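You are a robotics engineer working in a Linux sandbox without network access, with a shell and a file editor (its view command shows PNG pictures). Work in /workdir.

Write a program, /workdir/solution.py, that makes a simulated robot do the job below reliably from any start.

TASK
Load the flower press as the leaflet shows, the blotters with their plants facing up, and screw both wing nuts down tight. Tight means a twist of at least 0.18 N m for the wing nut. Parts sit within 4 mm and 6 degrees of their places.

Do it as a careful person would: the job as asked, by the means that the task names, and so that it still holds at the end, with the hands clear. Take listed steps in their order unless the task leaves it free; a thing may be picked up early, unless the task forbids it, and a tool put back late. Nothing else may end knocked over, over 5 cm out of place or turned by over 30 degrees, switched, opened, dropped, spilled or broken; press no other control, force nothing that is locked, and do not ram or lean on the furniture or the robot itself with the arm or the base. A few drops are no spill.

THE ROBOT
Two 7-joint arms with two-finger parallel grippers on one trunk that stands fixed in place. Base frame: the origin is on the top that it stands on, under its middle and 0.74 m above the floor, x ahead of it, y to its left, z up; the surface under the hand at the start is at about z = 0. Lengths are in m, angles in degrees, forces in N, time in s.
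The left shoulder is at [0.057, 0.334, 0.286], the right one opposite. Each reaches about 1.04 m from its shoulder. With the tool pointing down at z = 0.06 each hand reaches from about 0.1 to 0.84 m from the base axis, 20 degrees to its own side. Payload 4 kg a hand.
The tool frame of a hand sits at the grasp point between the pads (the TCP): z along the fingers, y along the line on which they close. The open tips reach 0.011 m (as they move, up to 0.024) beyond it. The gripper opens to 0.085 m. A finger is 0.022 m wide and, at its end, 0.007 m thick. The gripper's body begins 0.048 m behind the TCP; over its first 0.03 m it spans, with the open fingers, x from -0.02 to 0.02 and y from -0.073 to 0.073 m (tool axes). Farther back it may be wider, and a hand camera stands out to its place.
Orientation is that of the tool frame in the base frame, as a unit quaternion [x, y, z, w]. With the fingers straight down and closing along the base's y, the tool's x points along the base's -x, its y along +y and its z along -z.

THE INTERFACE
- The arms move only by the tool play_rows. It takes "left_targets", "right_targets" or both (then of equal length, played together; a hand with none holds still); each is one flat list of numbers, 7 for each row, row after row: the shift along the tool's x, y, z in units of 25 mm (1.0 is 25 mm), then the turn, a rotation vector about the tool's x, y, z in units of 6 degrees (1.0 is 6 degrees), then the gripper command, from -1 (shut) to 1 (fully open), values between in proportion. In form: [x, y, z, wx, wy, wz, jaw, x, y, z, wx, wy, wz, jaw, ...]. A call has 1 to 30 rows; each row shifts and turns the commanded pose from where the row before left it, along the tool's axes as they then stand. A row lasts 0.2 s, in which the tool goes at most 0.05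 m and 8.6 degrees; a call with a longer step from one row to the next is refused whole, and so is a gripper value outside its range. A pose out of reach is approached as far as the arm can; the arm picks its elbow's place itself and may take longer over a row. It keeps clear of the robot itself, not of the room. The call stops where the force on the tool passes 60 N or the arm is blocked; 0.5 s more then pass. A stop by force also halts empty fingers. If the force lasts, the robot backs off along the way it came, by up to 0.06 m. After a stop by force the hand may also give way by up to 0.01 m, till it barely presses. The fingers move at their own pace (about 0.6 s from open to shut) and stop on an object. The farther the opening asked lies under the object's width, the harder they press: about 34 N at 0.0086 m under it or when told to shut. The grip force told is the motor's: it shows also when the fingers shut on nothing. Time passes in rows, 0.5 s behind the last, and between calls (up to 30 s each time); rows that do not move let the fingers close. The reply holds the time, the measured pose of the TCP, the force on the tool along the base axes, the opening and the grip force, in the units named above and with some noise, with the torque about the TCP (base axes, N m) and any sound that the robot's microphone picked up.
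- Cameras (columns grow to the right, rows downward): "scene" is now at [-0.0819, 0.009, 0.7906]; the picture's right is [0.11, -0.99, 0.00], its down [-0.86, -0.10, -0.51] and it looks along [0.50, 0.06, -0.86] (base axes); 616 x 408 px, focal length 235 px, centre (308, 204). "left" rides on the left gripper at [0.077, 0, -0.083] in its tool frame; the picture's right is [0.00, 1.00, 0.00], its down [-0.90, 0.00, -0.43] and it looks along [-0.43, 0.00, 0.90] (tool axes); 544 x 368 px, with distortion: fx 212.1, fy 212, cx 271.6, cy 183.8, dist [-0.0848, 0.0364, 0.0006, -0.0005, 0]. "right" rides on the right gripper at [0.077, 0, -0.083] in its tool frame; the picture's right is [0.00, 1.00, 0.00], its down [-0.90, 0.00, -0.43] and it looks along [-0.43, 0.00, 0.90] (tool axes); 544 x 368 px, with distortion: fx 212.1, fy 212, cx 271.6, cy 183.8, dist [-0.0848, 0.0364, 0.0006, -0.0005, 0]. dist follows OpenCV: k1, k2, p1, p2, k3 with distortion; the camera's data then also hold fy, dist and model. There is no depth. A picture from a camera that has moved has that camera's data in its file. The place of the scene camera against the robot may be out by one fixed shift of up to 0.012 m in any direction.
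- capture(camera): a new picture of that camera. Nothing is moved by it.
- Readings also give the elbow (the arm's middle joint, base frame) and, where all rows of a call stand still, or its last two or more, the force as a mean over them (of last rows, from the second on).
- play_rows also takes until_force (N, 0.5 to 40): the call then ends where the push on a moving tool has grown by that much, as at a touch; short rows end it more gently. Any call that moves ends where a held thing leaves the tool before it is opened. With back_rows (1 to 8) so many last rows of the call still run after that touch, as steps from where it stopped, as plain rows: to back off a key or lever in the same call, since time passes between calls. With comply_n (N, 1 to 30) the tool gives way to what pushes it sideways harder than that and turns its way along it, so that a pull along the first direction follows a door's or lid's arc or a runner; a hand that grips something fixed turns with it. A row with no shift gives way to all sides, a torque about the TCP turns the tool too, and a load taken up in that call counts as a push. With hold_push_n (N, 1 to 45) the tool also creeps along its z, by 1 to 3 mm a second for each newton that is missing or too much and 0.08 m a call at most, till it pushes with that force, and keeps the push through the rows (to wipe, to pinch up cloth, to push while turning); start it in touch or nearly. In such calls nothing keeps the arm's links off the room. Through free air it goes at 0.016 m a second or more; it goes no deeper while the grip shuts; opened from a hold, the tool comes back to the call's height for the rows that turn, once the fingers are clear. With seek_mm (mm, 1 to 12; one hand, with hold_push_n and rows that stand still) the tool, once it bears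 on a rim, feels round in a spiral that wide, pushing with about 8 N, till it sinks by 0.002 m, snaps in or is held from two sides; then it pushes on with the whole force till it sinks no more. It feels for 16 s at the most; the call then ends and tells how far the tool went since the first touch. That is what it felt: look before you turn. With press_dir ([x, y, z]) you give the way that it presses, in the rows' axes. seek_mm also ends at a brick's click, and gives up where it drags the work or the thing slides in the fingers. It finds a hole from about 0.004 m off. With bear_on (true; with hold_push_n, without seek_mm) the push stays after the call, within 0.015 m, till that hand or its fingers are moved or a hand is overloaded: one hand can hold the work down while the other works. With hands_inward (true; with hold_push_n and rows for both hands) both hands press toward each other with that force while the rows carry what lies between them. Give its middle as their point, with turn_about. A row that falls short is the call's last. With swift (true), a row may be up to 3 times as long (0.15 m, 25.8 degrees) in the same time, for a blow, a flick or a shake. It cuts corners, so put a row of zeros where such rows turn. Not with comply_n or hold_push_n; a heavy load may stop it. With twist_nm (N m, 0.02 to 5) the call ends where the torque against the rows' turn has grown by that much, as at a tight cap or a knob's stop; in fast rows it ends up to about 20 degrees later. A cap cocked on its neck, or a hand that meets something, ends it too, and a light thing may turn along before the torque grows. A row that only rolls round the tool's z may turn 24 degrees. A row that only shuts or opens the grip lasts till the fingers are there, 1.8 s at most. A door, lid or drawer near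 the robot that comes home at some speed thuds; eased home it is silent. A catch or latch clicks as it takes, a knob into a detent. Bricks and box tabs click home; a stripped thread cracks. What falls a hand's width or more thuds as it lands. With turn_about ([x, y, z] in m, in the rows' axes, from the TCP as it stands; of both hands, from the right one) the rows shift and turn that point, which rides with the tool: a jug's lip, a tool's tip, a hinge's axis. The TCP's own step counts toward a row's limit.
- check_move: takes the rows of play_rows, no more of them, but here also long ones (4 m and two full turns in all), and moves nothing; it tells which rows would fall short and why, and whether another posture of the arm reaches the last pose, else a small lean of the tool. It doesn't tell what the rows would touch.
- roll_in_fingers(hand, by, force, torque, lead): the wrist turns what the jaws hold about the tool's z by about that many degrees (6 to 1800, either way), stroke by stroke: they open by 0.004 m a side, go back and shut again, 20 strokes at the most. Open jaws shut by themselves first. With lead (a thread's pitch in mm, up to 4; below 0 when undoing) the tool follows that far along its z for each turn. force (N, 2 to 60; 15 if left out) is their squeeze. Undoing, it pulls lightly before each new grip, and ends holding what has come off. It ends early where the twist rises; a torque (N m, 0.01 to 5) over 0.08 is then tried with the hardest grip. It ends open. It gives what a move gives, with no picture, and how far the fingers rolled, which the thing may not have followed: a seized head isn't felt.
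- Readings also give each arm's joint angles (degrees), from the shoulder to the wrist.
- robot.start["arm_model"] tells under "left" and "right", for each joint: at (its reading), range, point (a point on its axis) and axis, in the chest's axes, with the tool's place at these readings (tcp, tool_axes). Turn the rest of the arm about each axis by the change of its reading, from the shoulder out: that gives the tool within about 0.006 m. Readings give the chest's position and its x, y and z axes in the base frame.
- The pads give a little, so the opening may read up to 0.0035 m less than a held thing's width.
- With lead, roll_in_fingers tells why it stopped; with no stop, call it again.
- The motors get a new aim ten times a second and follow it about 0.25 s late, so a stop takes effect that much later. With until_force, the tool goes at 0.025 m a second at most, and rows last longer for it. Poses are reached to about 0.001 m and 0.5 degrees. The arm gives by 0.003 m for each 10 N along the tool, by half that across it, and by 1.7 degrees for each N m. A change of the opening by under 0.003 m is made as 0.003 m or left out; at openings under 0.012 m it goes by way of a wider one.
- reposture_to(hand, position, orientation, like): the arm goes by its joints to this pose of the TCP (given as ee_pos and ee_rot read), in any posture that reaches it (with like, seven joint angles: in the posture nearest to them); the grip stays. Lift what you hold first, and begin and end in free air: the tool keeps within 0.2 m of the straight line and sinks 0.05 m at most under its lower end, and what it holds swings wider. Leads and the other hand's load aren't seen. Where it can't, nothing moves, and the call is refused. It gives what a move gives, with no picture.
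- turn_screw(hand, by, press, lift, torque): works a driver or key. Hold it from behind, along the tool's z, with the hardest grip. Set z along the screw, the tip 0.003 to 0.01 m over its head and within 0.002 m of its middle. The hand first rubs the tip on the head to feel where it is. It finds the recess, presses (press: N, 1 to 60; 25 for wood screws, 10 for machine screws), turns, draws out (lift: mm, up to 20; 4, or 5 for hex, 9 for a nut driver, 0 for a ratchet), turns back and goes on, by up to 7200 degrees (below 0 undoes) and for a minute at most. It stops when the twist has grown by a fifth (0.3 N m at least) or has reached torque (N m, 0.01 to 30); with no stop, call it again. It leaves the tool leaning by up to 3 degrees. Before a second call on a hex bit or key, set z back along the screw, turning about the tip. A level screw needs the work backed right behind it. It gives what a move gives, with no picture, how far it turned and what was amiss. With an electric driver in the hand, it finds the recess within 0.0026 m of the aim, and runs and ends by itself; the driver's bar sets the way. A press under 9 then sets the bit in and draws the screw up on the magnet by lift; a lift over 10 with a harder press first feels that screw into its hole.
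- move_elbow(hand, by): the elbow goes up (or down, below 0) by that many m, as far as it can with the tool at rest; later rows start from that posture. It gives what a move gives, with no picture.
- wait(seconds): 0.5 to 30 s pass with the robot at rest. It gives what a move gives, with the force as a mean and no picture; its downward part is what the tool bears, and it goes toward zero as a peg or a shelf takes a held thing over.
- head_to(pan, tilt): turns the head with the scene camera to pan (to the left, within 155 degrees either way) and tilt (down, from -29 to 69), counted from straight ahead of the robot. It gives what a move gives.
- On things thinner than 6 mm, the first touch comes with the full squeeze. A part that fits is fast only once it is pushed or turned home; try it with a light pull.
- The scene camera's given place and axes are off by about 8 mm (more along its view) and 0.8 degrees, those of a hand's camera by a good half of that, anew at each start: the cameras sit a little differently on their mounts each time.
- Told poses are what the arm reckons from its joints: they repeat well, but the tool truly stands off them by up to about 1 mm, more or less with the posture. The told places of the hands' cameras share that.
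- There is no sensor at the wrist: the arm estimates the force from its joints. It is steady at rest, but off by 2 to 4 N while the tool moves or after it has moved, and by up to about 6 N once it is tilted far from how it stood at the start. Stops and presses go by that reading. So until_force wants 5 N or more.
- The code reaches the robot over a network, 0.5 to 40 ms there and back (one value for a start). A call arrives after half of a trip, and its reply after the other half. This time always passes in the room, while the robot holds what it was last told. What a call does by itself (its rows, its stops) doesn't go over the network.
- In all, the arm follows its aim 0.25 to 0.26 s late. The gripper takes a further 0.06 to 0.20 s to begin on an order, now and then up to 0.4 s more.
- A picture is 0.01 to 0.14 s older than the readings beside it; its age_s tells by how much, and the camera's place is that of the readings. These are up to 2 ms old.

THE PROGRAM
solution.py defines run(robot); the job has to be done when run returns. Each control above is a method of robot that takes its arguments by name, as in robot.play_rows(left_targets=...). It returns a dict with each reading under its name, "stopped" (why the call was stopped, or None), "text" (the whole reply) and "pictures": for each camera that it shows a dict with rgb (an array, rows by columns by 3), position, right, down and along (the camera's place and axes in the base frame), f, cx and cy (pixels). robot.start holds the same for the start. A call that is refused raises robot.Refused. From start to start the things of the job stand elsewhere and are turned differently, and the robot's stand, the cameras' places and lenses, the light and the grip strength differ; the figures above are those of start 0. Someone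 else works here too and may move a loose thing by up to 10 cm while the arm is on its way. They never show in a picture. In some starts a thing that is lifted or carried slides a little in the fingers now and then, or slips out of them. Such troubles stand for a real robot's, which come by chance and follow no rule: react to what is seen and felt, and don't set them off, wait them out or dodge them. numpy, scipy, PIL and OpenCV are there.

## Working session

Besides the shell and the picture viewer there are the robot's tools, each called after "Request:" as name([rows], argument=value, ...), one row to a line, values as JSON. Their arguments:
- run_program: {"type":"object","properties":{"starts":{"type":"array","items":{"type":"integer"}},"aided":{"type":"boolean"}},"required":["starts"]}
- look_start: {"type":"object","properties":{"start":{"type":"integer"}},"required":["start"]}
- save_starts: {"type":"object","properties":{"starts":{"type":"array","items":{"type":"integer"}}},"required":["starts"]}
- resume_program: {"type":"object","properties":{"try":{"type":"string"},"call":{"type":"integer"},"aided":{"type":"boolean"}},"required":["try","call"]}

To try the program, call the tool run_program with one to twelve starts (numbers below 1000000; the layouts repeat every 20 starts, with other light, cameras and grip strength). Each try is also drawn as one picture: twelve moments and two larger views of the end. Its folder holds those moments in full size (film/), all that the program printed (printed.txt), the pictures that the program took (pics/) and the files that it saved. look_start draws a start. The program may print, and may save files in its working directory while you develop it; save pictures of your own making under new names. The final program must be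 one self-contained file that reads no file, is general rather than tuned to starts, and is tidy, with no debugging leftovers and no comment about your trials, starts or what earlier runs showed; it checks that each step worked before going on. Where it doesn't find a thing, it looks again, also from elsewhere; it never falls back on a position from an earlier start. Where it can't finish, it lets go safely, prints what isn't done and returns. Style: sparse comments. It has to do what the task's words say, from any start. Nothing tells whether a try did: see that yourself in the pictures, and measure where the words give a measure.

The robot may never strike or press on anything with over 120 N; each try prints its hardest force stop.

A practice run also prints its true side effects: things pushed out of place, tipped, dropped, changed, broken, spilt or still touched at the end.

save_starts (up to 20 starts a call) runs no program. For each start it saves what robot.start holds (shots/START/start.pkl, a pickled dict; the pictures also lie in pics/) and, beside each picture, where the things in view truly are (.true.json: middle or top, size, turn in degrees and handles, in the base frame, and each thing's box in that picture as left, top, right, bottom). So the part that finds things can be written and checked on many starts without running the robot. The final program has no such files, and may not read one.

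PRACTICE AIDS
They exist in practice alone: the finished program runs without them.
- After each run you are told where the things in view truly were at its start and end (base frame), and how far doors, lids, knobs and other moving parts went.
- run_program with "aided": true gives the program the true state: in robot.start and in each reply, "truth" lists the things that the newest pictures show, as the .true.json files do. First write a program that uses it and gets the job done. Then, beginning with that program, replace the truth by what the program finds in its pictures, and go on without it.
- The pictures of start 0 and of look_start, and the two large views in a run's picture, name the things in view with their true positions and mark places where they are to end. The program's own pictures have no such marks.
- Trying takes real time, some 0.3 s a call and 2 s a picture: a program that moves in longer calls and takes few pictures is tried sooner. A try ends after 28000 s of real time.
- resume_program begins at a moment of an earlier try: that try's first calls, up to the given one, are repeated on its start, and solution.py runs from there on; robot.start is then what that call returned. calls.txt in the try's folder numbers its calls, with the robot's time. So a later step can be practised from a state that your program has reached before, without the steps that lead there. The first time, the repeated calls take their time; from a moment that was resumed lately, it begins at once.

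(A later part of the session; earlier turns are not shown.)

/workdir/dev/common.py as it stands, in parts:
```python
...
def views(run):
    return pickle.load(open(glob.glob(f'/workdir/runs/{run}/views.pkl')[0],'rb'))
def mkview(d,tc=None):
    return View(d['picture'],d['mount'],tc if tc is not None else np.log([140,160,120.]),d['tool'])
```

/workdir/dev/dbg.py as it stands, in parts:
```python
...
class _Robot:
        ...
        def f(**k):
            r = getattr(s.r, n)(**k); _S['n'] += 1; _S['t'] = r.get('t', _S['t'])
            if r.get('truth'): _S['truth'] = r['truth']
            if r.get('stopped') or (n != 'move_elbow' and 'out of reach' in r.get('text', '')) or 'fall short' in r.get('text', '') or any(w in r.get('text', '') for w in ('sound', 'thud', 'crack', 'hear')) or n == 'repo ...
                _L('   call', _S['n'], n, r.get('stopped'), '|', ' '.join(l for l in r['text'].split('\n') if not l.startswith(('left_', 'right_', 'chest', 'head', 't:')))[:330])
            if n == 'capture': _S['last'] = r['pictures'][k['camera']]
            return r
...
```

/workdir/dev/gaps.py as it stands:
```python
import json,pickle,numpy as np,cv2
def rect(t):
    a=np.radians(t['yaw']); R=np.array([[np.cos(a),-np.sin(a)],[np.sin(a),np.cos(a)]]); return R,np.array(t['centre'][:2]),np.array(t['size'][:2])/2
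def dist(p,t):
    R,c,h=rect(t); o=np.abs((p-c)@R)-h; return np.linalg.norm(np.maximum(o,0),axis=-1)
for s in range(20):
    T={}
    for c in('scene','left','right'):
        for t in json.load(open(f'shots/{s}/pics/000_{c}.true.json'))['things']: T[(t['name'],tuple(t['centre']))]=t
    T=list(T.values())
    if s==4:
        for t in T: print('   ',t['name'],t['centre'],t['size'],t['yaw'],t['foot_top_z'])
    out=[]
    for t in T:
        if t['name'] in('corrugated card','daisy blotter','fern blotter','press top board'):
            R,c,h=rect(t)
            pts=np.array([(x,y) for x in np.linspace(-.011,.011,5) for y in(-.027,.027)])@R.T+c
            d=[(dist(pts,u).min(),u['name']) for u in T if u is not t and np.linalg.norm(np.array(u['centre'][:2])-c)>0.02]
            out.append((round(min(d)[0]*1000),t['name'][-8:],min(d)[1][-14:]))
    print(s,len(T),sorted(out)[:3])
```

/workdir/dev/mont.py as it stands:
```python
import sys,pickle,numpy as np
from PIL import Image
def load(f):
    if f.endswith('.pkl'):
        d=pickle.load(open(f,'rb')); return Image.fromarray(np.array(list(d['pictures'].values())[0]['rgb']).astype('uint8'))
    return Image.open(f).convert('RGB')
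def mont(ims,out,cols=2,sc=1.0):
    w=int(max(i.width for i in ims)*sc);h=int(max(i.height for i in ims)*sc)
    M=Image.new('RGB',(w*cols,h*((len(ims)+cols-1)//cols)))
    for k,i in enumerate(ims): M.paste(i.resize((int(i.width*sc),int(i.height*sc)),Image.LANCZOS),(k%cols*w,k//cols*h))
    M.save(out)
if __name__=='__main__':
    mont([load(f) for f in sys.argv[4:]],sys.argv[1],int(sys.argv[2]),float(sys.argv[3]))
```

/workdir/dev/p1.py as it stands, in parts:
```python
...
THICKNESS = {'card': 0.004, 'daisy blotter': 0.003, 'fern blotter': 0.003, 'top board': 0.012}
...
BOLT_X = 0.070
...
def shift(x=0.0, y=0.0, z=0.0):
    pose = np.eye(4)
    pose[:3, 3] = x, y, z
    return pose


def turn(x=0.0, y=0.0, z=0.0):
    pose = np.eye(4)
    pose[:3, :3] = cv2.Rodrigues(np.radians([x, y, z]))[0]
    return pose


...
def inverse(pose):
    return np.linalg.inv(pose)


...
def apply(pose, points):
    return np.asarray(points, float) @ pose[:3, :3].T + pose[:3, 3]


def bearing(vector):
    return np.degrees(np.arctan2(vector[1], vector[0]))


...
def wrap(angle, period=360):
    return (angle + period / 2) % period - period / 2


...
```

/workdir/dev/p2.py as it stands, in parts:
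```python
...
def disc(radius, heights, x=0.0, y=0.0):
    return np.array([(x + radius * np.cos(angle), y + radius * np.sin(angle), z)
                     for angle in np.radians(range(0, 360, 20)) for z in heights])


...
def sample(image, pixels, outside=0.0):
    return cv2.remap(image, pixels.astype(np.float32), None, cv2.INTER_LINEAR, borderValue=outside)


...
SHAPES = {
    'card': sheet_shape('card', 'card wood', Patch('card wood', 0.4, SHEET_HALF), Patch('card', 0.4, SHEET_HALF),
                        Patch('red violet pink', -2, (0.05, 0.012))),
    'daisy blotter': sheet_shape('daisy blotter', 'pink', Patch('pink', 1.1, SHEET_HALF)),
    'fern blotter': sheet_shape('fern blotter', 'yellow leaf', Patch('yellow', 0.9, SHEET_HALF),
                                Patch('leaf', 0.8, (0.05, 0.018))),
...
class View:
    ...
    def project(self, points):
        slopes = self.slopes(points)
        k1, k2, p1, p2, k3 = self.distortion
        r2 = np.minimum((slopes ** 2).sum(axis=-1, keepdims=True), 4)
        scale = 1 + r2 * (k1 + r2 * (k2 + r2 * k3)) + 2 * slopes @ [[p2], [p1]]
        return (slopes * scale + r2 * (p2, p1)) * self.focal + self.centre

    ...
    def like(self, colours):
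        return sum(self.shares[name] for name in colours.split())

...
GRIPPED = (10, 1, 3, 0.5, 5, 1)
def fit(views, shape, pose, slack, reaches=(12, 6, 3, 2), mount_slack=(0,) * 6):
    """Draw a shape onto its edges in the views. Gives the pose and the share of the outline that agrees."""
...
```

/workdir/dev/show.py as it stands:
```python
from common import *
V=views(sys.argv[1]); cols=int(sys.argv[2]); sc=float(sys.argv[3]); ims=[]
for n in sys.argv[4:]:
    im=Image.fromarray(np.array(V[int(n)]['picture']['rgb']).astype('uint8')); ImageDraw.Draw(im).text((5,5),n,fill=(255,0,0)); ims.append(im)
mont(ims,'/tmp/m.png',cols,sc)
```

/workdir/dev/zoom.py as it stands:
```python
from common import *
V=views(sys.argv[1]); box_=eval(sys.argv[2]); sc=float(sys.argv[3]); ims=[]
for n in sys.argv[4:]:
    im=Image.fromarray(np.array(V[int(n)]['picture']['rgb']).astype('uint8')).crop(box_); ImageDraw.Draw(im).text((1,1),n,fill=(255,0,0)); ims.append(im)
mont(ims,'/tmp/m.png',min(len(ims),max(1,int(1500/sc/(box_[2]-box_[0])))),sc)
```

```bash
cd /workdir && sed -i "s/if u is not t and np.linalg.norm(np.array(u\['centre'\]\[:2\])-c)>0.02/if u is not t and dist(c,u)>0/; s/if s==4:/if s==44:/" dev/gaps.py && python3 dev/gaps.py; cd dev; ./L 017_start4 " look " 120 | sed -n 24,34p
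```

```text
0 16 [(35, ' blotter', 'ress top board'), (35, 'op board', 'fern blotter'), (36, ' blotter', 'orrugated card')]
1 15 [(31, 'ted card', 'ress top board'), (36, ' blotter', 'orrugated card'), (36, 'ted card', 'daisy blotter')]
2 14 [(19, 'op board', 'fern blotter'), (36, ' blotter', 'orrugated card'), (36, ' blotter', 'orrugated card')]
3 16 [(33, 'op board', ' press leaflet'), (36, ' blotter', 'orrugated card'), (36, ' blotter', 'orrugated card')]
4 15 [(6, ' blotter', 'ress top board'), (11, 'op board', 'fern blotter'), (35, 'ted card', 'fern blotter')]
5 15 [(35, ' blotter', 'orrugated card'), (35, 'ted card', 'daisy blotter'), (36, ' blotter', 'ress top board')]
6 13 [(36, ' blotter', 'orrugated card'), (36, ' blotter', 'orrugated card'), (36, 'op board', 'fern blotter')]
7 13 [(35, ' blotter', 'orrugated card'), (35, 'ted card', 'fern blotter'), (36, ' blotter', 'orrugated card')]
8 14 [(36, ' blotter', 'orrugated card'), (36, ' blotter', 'orrugated card'), (36, 'op board', 'fern blotter')]
9 16 [(36, ' blotter', 'orrugated card'), (36, ' blotter', 'orrugated card'), (36, 'ted card', 'daisy blotter')]
10 16 [(19, 'op board', 'sheet rest'), (36, ' blotter', 'orrugated card'), (36, ' blotter', 'orrugated card')]
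11 15 [(36, ' blotter', 'orrugated card'), (36, ' blotter', 'orrugated card'), (36, 'op board', 'fern blotter')]
12 15 [(36, ' blotter', 'orrugated card'), (36, ' blotter', 'orrugated card'), (36, 'ted card', 'daisy blotter')]
13 13 [(36, ' blotter', 'orrugated card'), (36, ' blotter', 'orrugated card'), (36, 'ted card', 'daisy blotter')]
14 15 [(35, ' blotter', 'orrugated card'), (35, 'ted card', 'daisy blotter'), (36, ' blotter', 'orrugated card')]
15 16 [(36, ' blotter', 'orrugated card'), (36, ' blotter', 'orrugated card'), (36, 'ted card', 'daisy blotter')]
16 15 [(29, 'op board', 'sheet rest'), (36, ' blotter', 'orrugated card'), (36, ' blotter', 'orrugated card')]
17 14 [(36, ' blotter', 'orrugated card'), (36, ' blotter', 'orrugated card'), (36, 'op board', 'fern blotter')]
18 15 [(0, 'op board', 'sheet rest'), (36, ' blotter', 'orrugated card'), (36, 'ted card', 'daisy blotter')]
19 15 [(35, ' blotter', 'orrugated card'), (35, 'ted card', 'fern blotter'), (36, ' blotter', 'orrugated card')]
 258.4 look 24 left (324.9 302.6 119.4 yaw -89.8 lean 0.3) gap 0.0851 call 199 
 275.8 look 25 left (331.2 9.9 129.4 yaw -90.0 lean 0.3) gap 0.0848 call 214 
 307.1 look 27 right (325.6 302.4 119.6 yaw 90.1 lean 0.2) gap 0.0851 call 230 
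 325.2 look 28 right (329.5 11.9 122.7 yaw 90.0 lean 1.2) gap 0.0512 call 245 
 332.5 look 29 right (329.7 10.0 129.9 yaw 90.0 lean 0.5) gap 0.0851 call 252 
 367.0 look 31 right (315.8 303.2 119.9 yaw 102.2 lean 0.1) gap 0.0851 call 269 
 385.7 look 32 right (330.2 11.0 123.5 yaw 90.4 lean 1.0) gap 0.0515 call 284 
 393.3 look 33 right (330.5 10.3 129.9 yaw 90.2 lean 0.3) gap 0.0851 call 291 
 426.0 look 35 right (304.1 298.1 120.1 yaw 101.9 lean 0.2) gap 0.0851 call 306 
 446.5 look 36 right (330.7 9.4 129.5 yaw 90.2 lean 0.1) gap 0.0851 call 324 
 479.8 look 38 right (304.6 299.1 121.0 yaw 102.0 lean 0.4) gap 0.0851 call 340 
```

```bash
cd /workdir/dev; python3 show.py 017_start4 2 1.5 24 27
```

```text
(no output)
```

View /tmp/m.png

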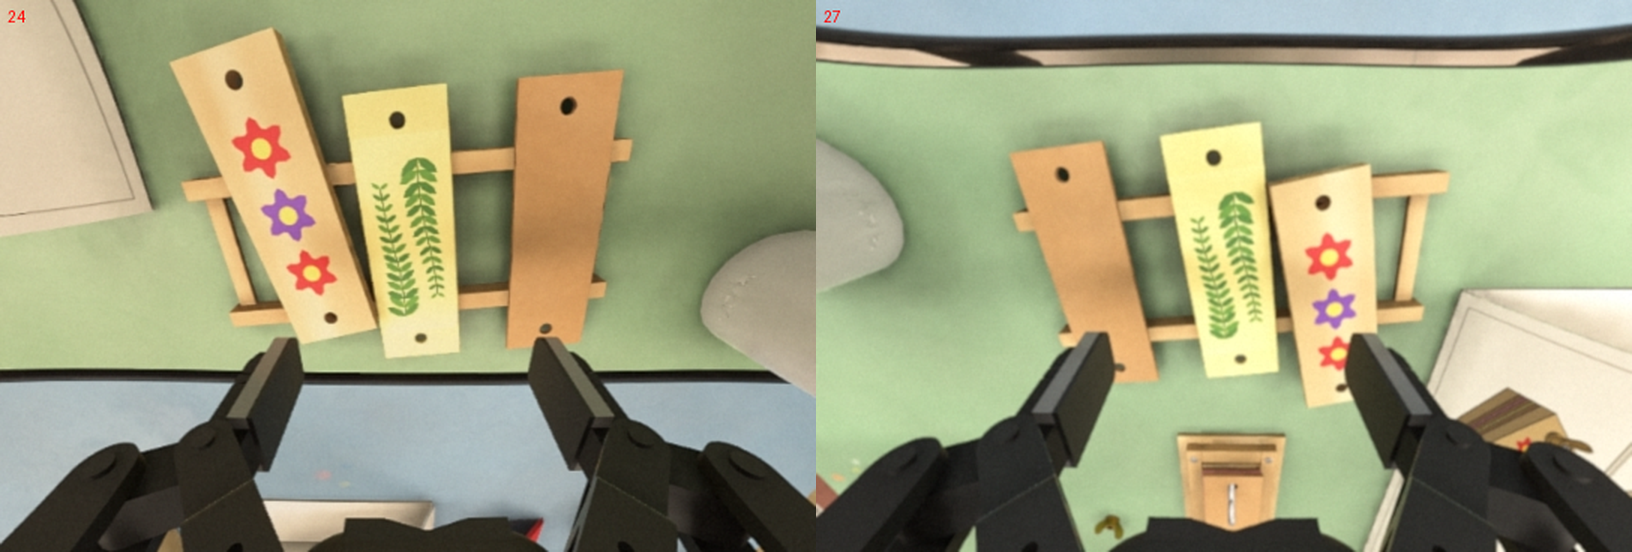

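```bash
cd /workdir/dev; cat > t_seat.py <<'E'
from common import *
import re,collections,dataclasses
from multiprocessing import Pool
def job(f):
    run=f.split('/')[-2]; V=views(run); out=[]; kind=None; n=None; seat=None
    for l in open(f):
        m=re.search(r'STEP ([a-z ]+) call',l)
        if m: kind=m[1]
        m=re.search(r' look (\d+)',l)
        if m: n=int(m[1])
        m=re.search(r'reseat (\S+) q (\S+) n (\d+) \[.*?\] \((\S+) (\S+) (\S+) yaw (\S+) tilt (\S+)\)',l)
        if m:
            v=mkview(V[n]); z=float(m[6])/1000-THICKNESS[kind]; ph='high' if z>0.085 else 'low' if z>0.057 else 'on'
            S=SHAPES[kind]
            if ph=='high':
                p=shift(*[float(m[i])/1000 for i in(4,5,6)])@turn(z=float(m[7]))
                p,q=fit([v],S,p,(10,1,3,1,5,1),(3,2,2)); seat=inverse(v.tool)@p
            b=v.tool@seat; p,q=fit([v],S,b,GRIPPED,(3,2))
            H=[(-BOLT_X,0,0),(BOLT_X,0,0)]; d=np.linalg.norm((apply(p,H)-apply(b,H))*(1,1,.35),axis=1).max()*1000
            bad=[]
            for w in(turn(y=6),turn(y=-6),shift(z=-0.007),shift(0.004)):
                p2,q2=fit([v],S,b@w,GRIPPED,(3,2)); bad.append((q2,np.linalg.norm((apply(p2,H)-apply(b@w,H))*(1,1,.35),axis=1).max()*1000))
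            out.append((kind,ph,q,d,run,n,bad,int(m[3])))
    return out
if __name__=='__main__':
    R=sum(Pool(8).map(job,sorted(glob.glob('/workdir/runs/01[67]_*/log.txt'))),[]); D=collections.defaultdict(list)
    for r in R: D[r[0],r[1]].append(r)
    for k,v in sorted(D.items()):
        a=np.array([x[2:4] for x in v]); b=np.array([x[6] for x in v]); passed=((b[...,0]>0.45)&(b[...,1]<1.3)).mean(0)
        print(k,len(v),'q',np.percentile(a[:,0],[0,10,50]),'d',np.percentile(a[:,1],[50,90,100]),v[a[:,0].argmin()][4:6],v[a[:,1].argmax()][4:6],'badpass',passed,'multi',sum(x[7]>1 for x in v))
E
nproc; time python3 t_seat.py; cat ../runs/01[67]_*/log.txt | grep "lower True" | sed -E 's/.*miss \[ *//' | awk '{print $3}' | sort -n | awk '{a[NR]=$1} END{for(i=1;i<=12;i++) printf "%s ",a[i]; print "...",a[int(NR/2)],a[NR]}'
```

```text
2
('card', 'high') 35 q [0.73 0.78 0.85] d [0.01 0.02 0.03] ('017_start18', 20) ('016_start0', 30) badpass [0.  0.  0.  0.6] multi 8
('card', 'low') 40 q [0.55 0.7  0.81] d [0.36 0.67 0.93] ('017_start10', 9) ('016_start3', 31) badpass [0.   0.   0.   0.35] multi 19
('card', 'on') 35 q [0.63 0.67 0.75] d [0.36 0.61 0.78] ('017_start18', 12) ('016_start3', 33) badpass [0.   0.   0.   0.11] multi 30
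('daisy blotter', 'high') 12 q [0.73 0.79 0.87] d [0.01 0.02 0.03] ('017_start10', 13) ('017_start9', 15) badpass [0.  0.  0.  0.5] multi 3
('daisy blotter', 'low') 12 q [0.63 0.65 0.9 ] d [0.28 0.92 1.15] ('016_start3', 16) ('017_start9', 16) badpass [0.  0.  0.  0.5] multi 3
('daisy blotter', 'on') 12 q [0.74 0.78 0.82] d [0.22 0.34 0.5 ] ('017_start10', 15) ('016_start3', 17) badpass [0.   0.   0.   0.25] multi 5
('fern blotter', 'high') 11 q [0.93 0.95 0.99] d [0.01 0.02 0.04] ('017_start5', 26) ('017_start8', 31) badpass [0.   0.   0.   0.55] multi 0
('fern blotter', 'low') 11 q [0.97 0.98 0.99] d [0.17 0.39 0.44] ('017_start13', 28) ('016_start2', 26) badpass [0.   0.   0.   0.45] multi 0
('fern blotter', 'on') 11 q [0.84 0.85 0.9 ] d [0.2  0.34 0.63] ('017_start8', 33) ('016_start2', 27) badpass [0.   0.   0.   0.27] multi 0
('top board', 'high') 12 q [0.89 0.91 0.94] d [0.01 0.02 0.02] ('016_start2', 35) ('017_start5', 36) badpass [0.   0.   0.   0.25] multi 0
('top board', 'low') 22 q [0.58 0.62 0.89] d [0.55 1.68 2.25] ('017_start5', 37) ('016_start3', 37) badpass [0.   0.   0.   0.32] multi 13
('top board', 'on') 12 q [0.83 0.86 0.92] d [0.2  0.61 0.63] ('016_start2', 37) ('017_start5', 46) badpass [0.   0.   0.   0.25] multi 0
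-10.23 -9.99 -7.32 -5.8 -5.5 -5.19 -5. -5. -4.99 -4.9 -4.9 -4.9 ... -0.15 1.1
real	0m15.984s
user	0m30.135s
sys	0m1.344s
```

```bash
cd /workdir/dev; ./L 017_start8 "STEP -?1| look |lower|grip 0.0000" 170 | tail -32; for r in 017_start8 017_start10; do python3 - <<E
import pickle;print(len(pickle.load(open('/workdir/runs/$r/views.pkl','rb'))))
E
done
```

```text
 434.6 look 55 left (644.2 382.2 125.1 yaw 54.1 lean 0.3) gap 0.0851 call 406 
 443.4 lower True (645.0 377.3 39.4 yaw 55.9 lean 2.4) miss [-0.23 0.14 -0.45 0.09 0.13 0.2 ] F [0.9, 0.8, -0.7]
 451.6 look 56 left (452.5 197.7 122.2 yaw 44.9 lean 0.1) gap 0.0541 call 421 
 458.7 look 57 left (451.9 197.3 88.9 yaw 44.9 lean 2.6) gap 0.0541 call 430 
 469.5 look 58 left (452.5 197.1 87.1 yaw 44.4 lean 1.5) gap 0.0541 call 442 
 473.9 look 59 left (451.5 196.7 88.2 yaw 44.9 lean 2.6) gap 0.0541 call 448 
 476.2 lower True (451.9 197.3 74.1 yaw 44.9 lean 2.0) miss [-0.06 -0.18 0.61 -0.27 -0.08 -0.32] F [0.6, 0.9, -0.9]
 477.2 look 60 left (452.0 197.1 74.6 yaw 44.9 lean 2.0) gap 0.0541 call 451 
 478.4 lower True (451.3 196.7 60.8 yaw 44.9 lean 2.1) miss [-0.88 -0.17 -0.12 -0.31 0.03 -0.32] F [1.2, 0.9, 0.3]
 484.9 look 61 left (452.5 197.3 129.6 yaw 45.3 lean 0.2) gap 0.0851 call 458 
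 484.9 STEP -1 call 458
 489.5 look 62 left (541.7 116.8 74.1 yaw 0.1 lean 10.1) gap 0.0851 call 464 
 493.5 look 63 left (542.1 114.1 74.2 yaw 17.2 lean 10.0) gap 0.0851 call 470 
 502.5 lower True (542.8 114.4 28.4 yaw 16.6 lean 10.0) miss [ 0.11 0. 0.47 0.06 -0.02 -0.05] F [1.8, 1.8, 1.9]
 504.4 grip 0.0000 0.0124 39.3
 507.1 look 64 left (542.7 114.5 58.4 yaw 16.6 lean 10.0) gap 0.0124 call 483 TRUE wing nut [0.544, 0.115, 0.039] yaw -164.0 tilt 0 z [0.03, 0.048]
 516.5 look 65 left (401.2 148.6 91.4 yaw -14.6 lean 9.8) gap 0.0124 call 493 TRUE wing nut [0.403, 0.148, 0.072] yaw 165.0 tilt 0 z [0.063, 0.081]
 517.7 lower True (400.8 149.0 81.1 yaw -14.6 lean 9.8) miss [-0.49 -0.32 -0.29 -0.03 -0.14 -0.18] F [0.7, 1.8, 1.3]
 521.3 STEP -1 call 496
 527.6 lower True (403.0 148.2 80.9 yaw -14.8 lean 0.2) miss [-0.23 -0.08 -0.1 -0.1 0.13 -0.07] F [2.3, 0.4, 1.6]
 739.0 look 66 left (402.2 147.8 124.7 yaw -118.9 lean 0.1) gap 0.0439 call 575 
 739.0 STEP 1 call 575
 746.0 look 67 left (580.6 198.2 71.8 yaw -0.1 lean 0.2) gap 0.0851 call 581 
 751.3 look 68 left (571.1 185.3 72.1 yaw 65.9 lean 0.1) gap 0.0851 call 587 
 760.1 lower True (570.7 186.0 27.0 yaw 68.0 lean 0.1) miss [-0.29 -0.35 0.3 -0.09 -0.06 0.05] F [1.1, 0.2, 0.4]
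 762.0 grip 0.0000 0.0124 39.6
 764.7 look 69 left (571.0 185.7 57.0 yaw 68.0 lean 0.1) gap 0.0124 call 600 TRUE wing nut [0.571, 0.186, 0.038] yaw -112.0 tilt 0 z [0.029, 0.047]
 778.2 look 70 left (502.0 247.2 90.6 yaw -14.9 lean 0.1) gap 0.0124 call 613 TRUE wing nut [0.502, 0.247, 0.072] yaw 165.0 tilt 0 z [0.063, 0.081]
 779.4 lower True (502.0 247.4 80.3 yaw -14.9 lean 0.1) miss [ 0.12 -0.1 -0.2 0.08 -0.05 -0. ] F [0.2, 1.5, 0.5]
 782.6 STEP 1 call 616
 788.7 lower True (502.3 247.4 80.4 yaw -14.9 lean 0.3) miss [ 0.25 -0.22 0.4 -0.21 0.14 0.04] F [0.5, 0.1, 1.0]
1011.9 look 71 left (502.4 247.2 125.0 yaw 52.2 lean 0.1) gap 0.0444 call 696 
72
54
```

```bash
cd /workdir/dev; python3 zoom.py 017_start8 "(212,160,332,270)" 3 63 64 65 66 68 69 70 71
```

```text
(no output)
```

View /tmp/m.png

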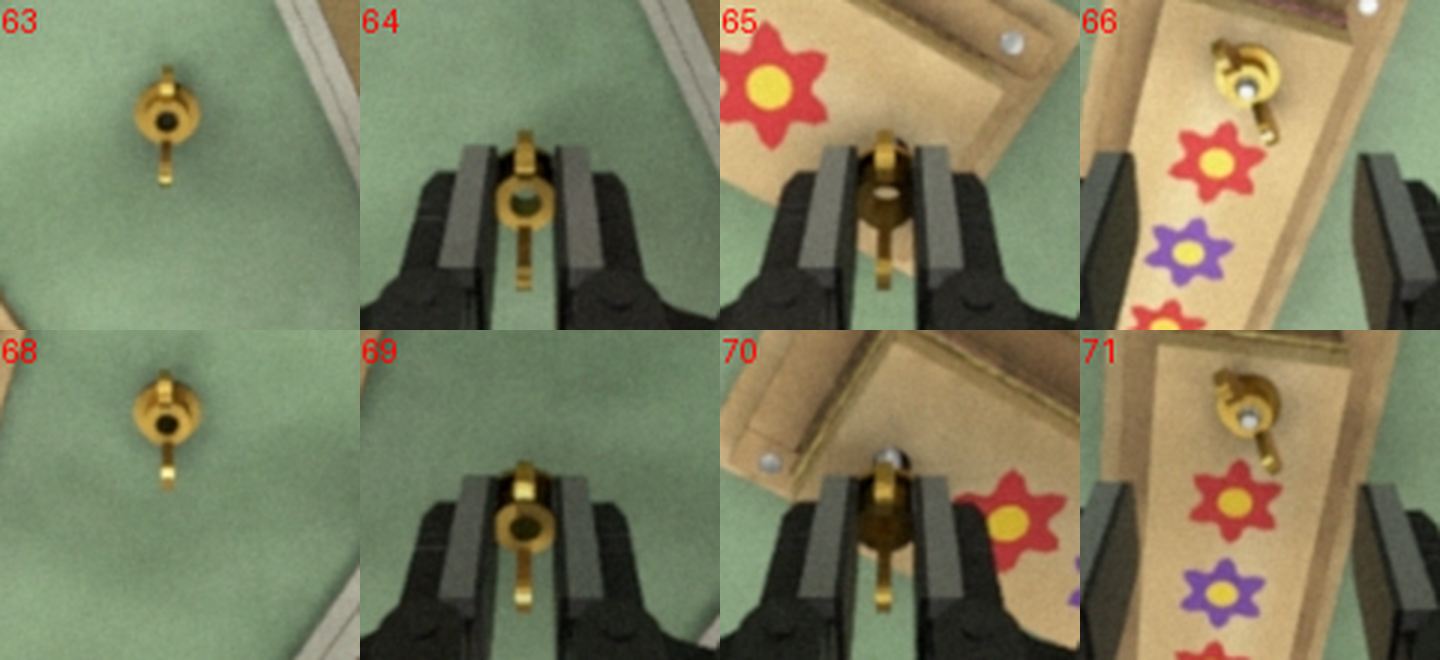

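```bash
cd /workdir/dev; cat > t_nut.py <<'E'
from common import *
import re
for f in sorted(glob.glob('/workdir/runs/017_*/log.txt')):
    run=f.split('/')[-2]; V=views(run); P={}; side=None
    for l in open(f):
        m=re.search(r'calibrated (\w+) \S+ \((\S+) (\S+) (\S+) yaw (\S+)',l)
        if m: P[m[1]]=shift(float(m[2])/1000,float(m[3])/1000)@turn(z=float(m[5]))
        m=re.search(r'STEP (-?1) call',l)
        if m: side=int(m[1])
        m=re.search(r' look (\d+) (\w+) .* gap 0.04',l)
        if m and side:
            v=mkview(V[int(m[1])]); S=SHAPES['wing nut']; yaw=bearing(v.tool[:,0])+20
            def at(s,z): return shift(*apply(P[m[2]],(s*BOLT_X,0,z)))@turn(z=yaw)
            r=[]
            for z in(0.047,0.053):
                p,q=max((fit([v],S,at(side,z)@turn(z=a),(0.3,0.3,10,0,0,20),(6,3,2)) for a in(0,)),key=lambda r:r[1]); r.append('z %.1f yaw %4.0f q %.2f'%(p[2,3]*1000,wrap(bearing(p[:,0])-yaw,180),q))
            br=[sample(v.like('brass yellow'),v.project(apply(at(s,0.047),disc(0.006,[0.002,0.01])))[None]).mean() for s in(side,-side)]
            print(run,m[1],side,r,np.round(br,2))
E
python3 t_nut.py
```

```text
017_start10 45 -1 ['z 45.4 yaw   12 q 0.76', 'z 45.4 yaw   13 q 0.80'] [0.71 0.12]
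017_start10 48 1 ['z 53.0 yaw    3 q 0.18', 'z 53.7 yaw   -7 q 0.21'] [0.25 0.53]
017_start10 53 1 ['z 45.1 yaw   13 q 0.83', 'z 45.2 yaw   13 q 0.80'] [0.63 0.58]
017_start13 49 -1 ['z 46.5 yaw   13 q 0.86', 'z 46.5 yaw   13 q 0.93'] [0.56 0.  ]
017_start13 53 1 ['z 47.8 yaw   11 q 0.91', 'z 47.9 yaw   11 q 0.91'] [0.72 0.57]
017_start18 43 -1 ['z 46.4 yaw   11 q 0.98', 'z 46.4 yaw   11 q 0.98'] [0.68 0.01]
017_start18 48 1 ['z 44.9 yaw   11 q 0.76', 'z 45.0 yaw   11 q 0.76'] [0.64 0.38]
017_start5 58 -1 ['z 46.5 yaw    8 q 0.93', 'z 46.6 yaw    8 q 0.93'] [0.64 0.02]
017_start5 63 1 ['z 45.6 yaw    9 q 0.95', 'z 45.6 yaw    9 q 0.98'] [0.6  0.55]
017_start6 45 -1 ['z 46.0 yaw   14 q 0.87', 'z 46.0 yaw   14 q 0.85'] [0.5  0.14]
017_start6 51 1 ['z 45.1 yaw   14 q 0.59', 'z 45.2 yaw   13 q 0.62'] [0.56 0.59]
017_start8 66 -1 ['z 46.1 yaw    9 q 0.83', 'z 46.2 yaw    9 q 0.83'] [0.67 0.02]
017_start8 71 1 ['z 45.8 yaw    9 q 0.93', 'z 45.9 yaw    9 q 0.95'] [0.62 0.53]
017_start9 50 -1 ['z 46.5 yaw    9 q 0.88', 'z 46.5 yaw    9 q 0.88'] [0.48 0.  ]
017_start9 55 1 ['z 45.9 yaw    7 q 0.62', 'z 45.9 yaw    7 q 0.64'] [0.47 0.55]
```

```bash
cd /workdir/dev; grep -h "left the tool" ../runs/*/log.txt | cut -c1-400; python3 show.py 017_start10 2 1.4 12 15 | tail -1; ./L 017_start10 " look |on_top" 100 | sed -n 8,18p
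```

```text
 364.8    call 300 play_rows stopped in row 5 (left hand): the held thing left the tool; the commanded pose is now the measured one | left joints allow a turn about the tool's z of: [140.0, -220.0] stopped in row 5 (left hand): the held thing left the tool; the commanded pose is now the measured one
 94.1 look 8 left (280.0 470.2 78.0 yaw 90.2 lean 1.9) gap 0.054 call 73 
 105.3 look 9 left (280.5 470.5 79.0 yaw 90.2 lean 0.8) gap 0.054 call 85 
 109.0 look 10 left (280.3 470.9 66.5 yaw 90.2 lean 0.7) gap 0.054 call 88 
 118.2 look 11 left (280.7 459.7 130.6 yaw 90.0 lean 0.3) gap 0.0851 call 95 
 118.2 on_top card True q 0.58 match 0.73 [-0.07 -0.58 -0.04 0.12 0.79 0.07]
 126.3 look 12 left (236.2 178.5 121.0 yaw -84.0 lean 10.2) gap 0.0851 call 101 
 146.5 look 13 left (279.7 474.6 117.0 yaw 90.2 lean 10.1) gap 0.054 call 116 
 152.5 look 14 left (279.8 475.2 81.0 yaw 90.2 lean 9.7) gap 0.054 call 122 
 154.8 look 15 left (280.2 475.7 68.0 yaw 90.2 lean 9.7) gap 0.054 call 125 
 164.1 look 16 left (280.2 459.3 130.2 yaw 90.3 lean 0.3) gap 0.0851 call 132 
 164.1 on_top daisy blotter True q 0.87 match 0.76 [ 0. -0.59 0.56 -0.14 -0. 0.18]
```

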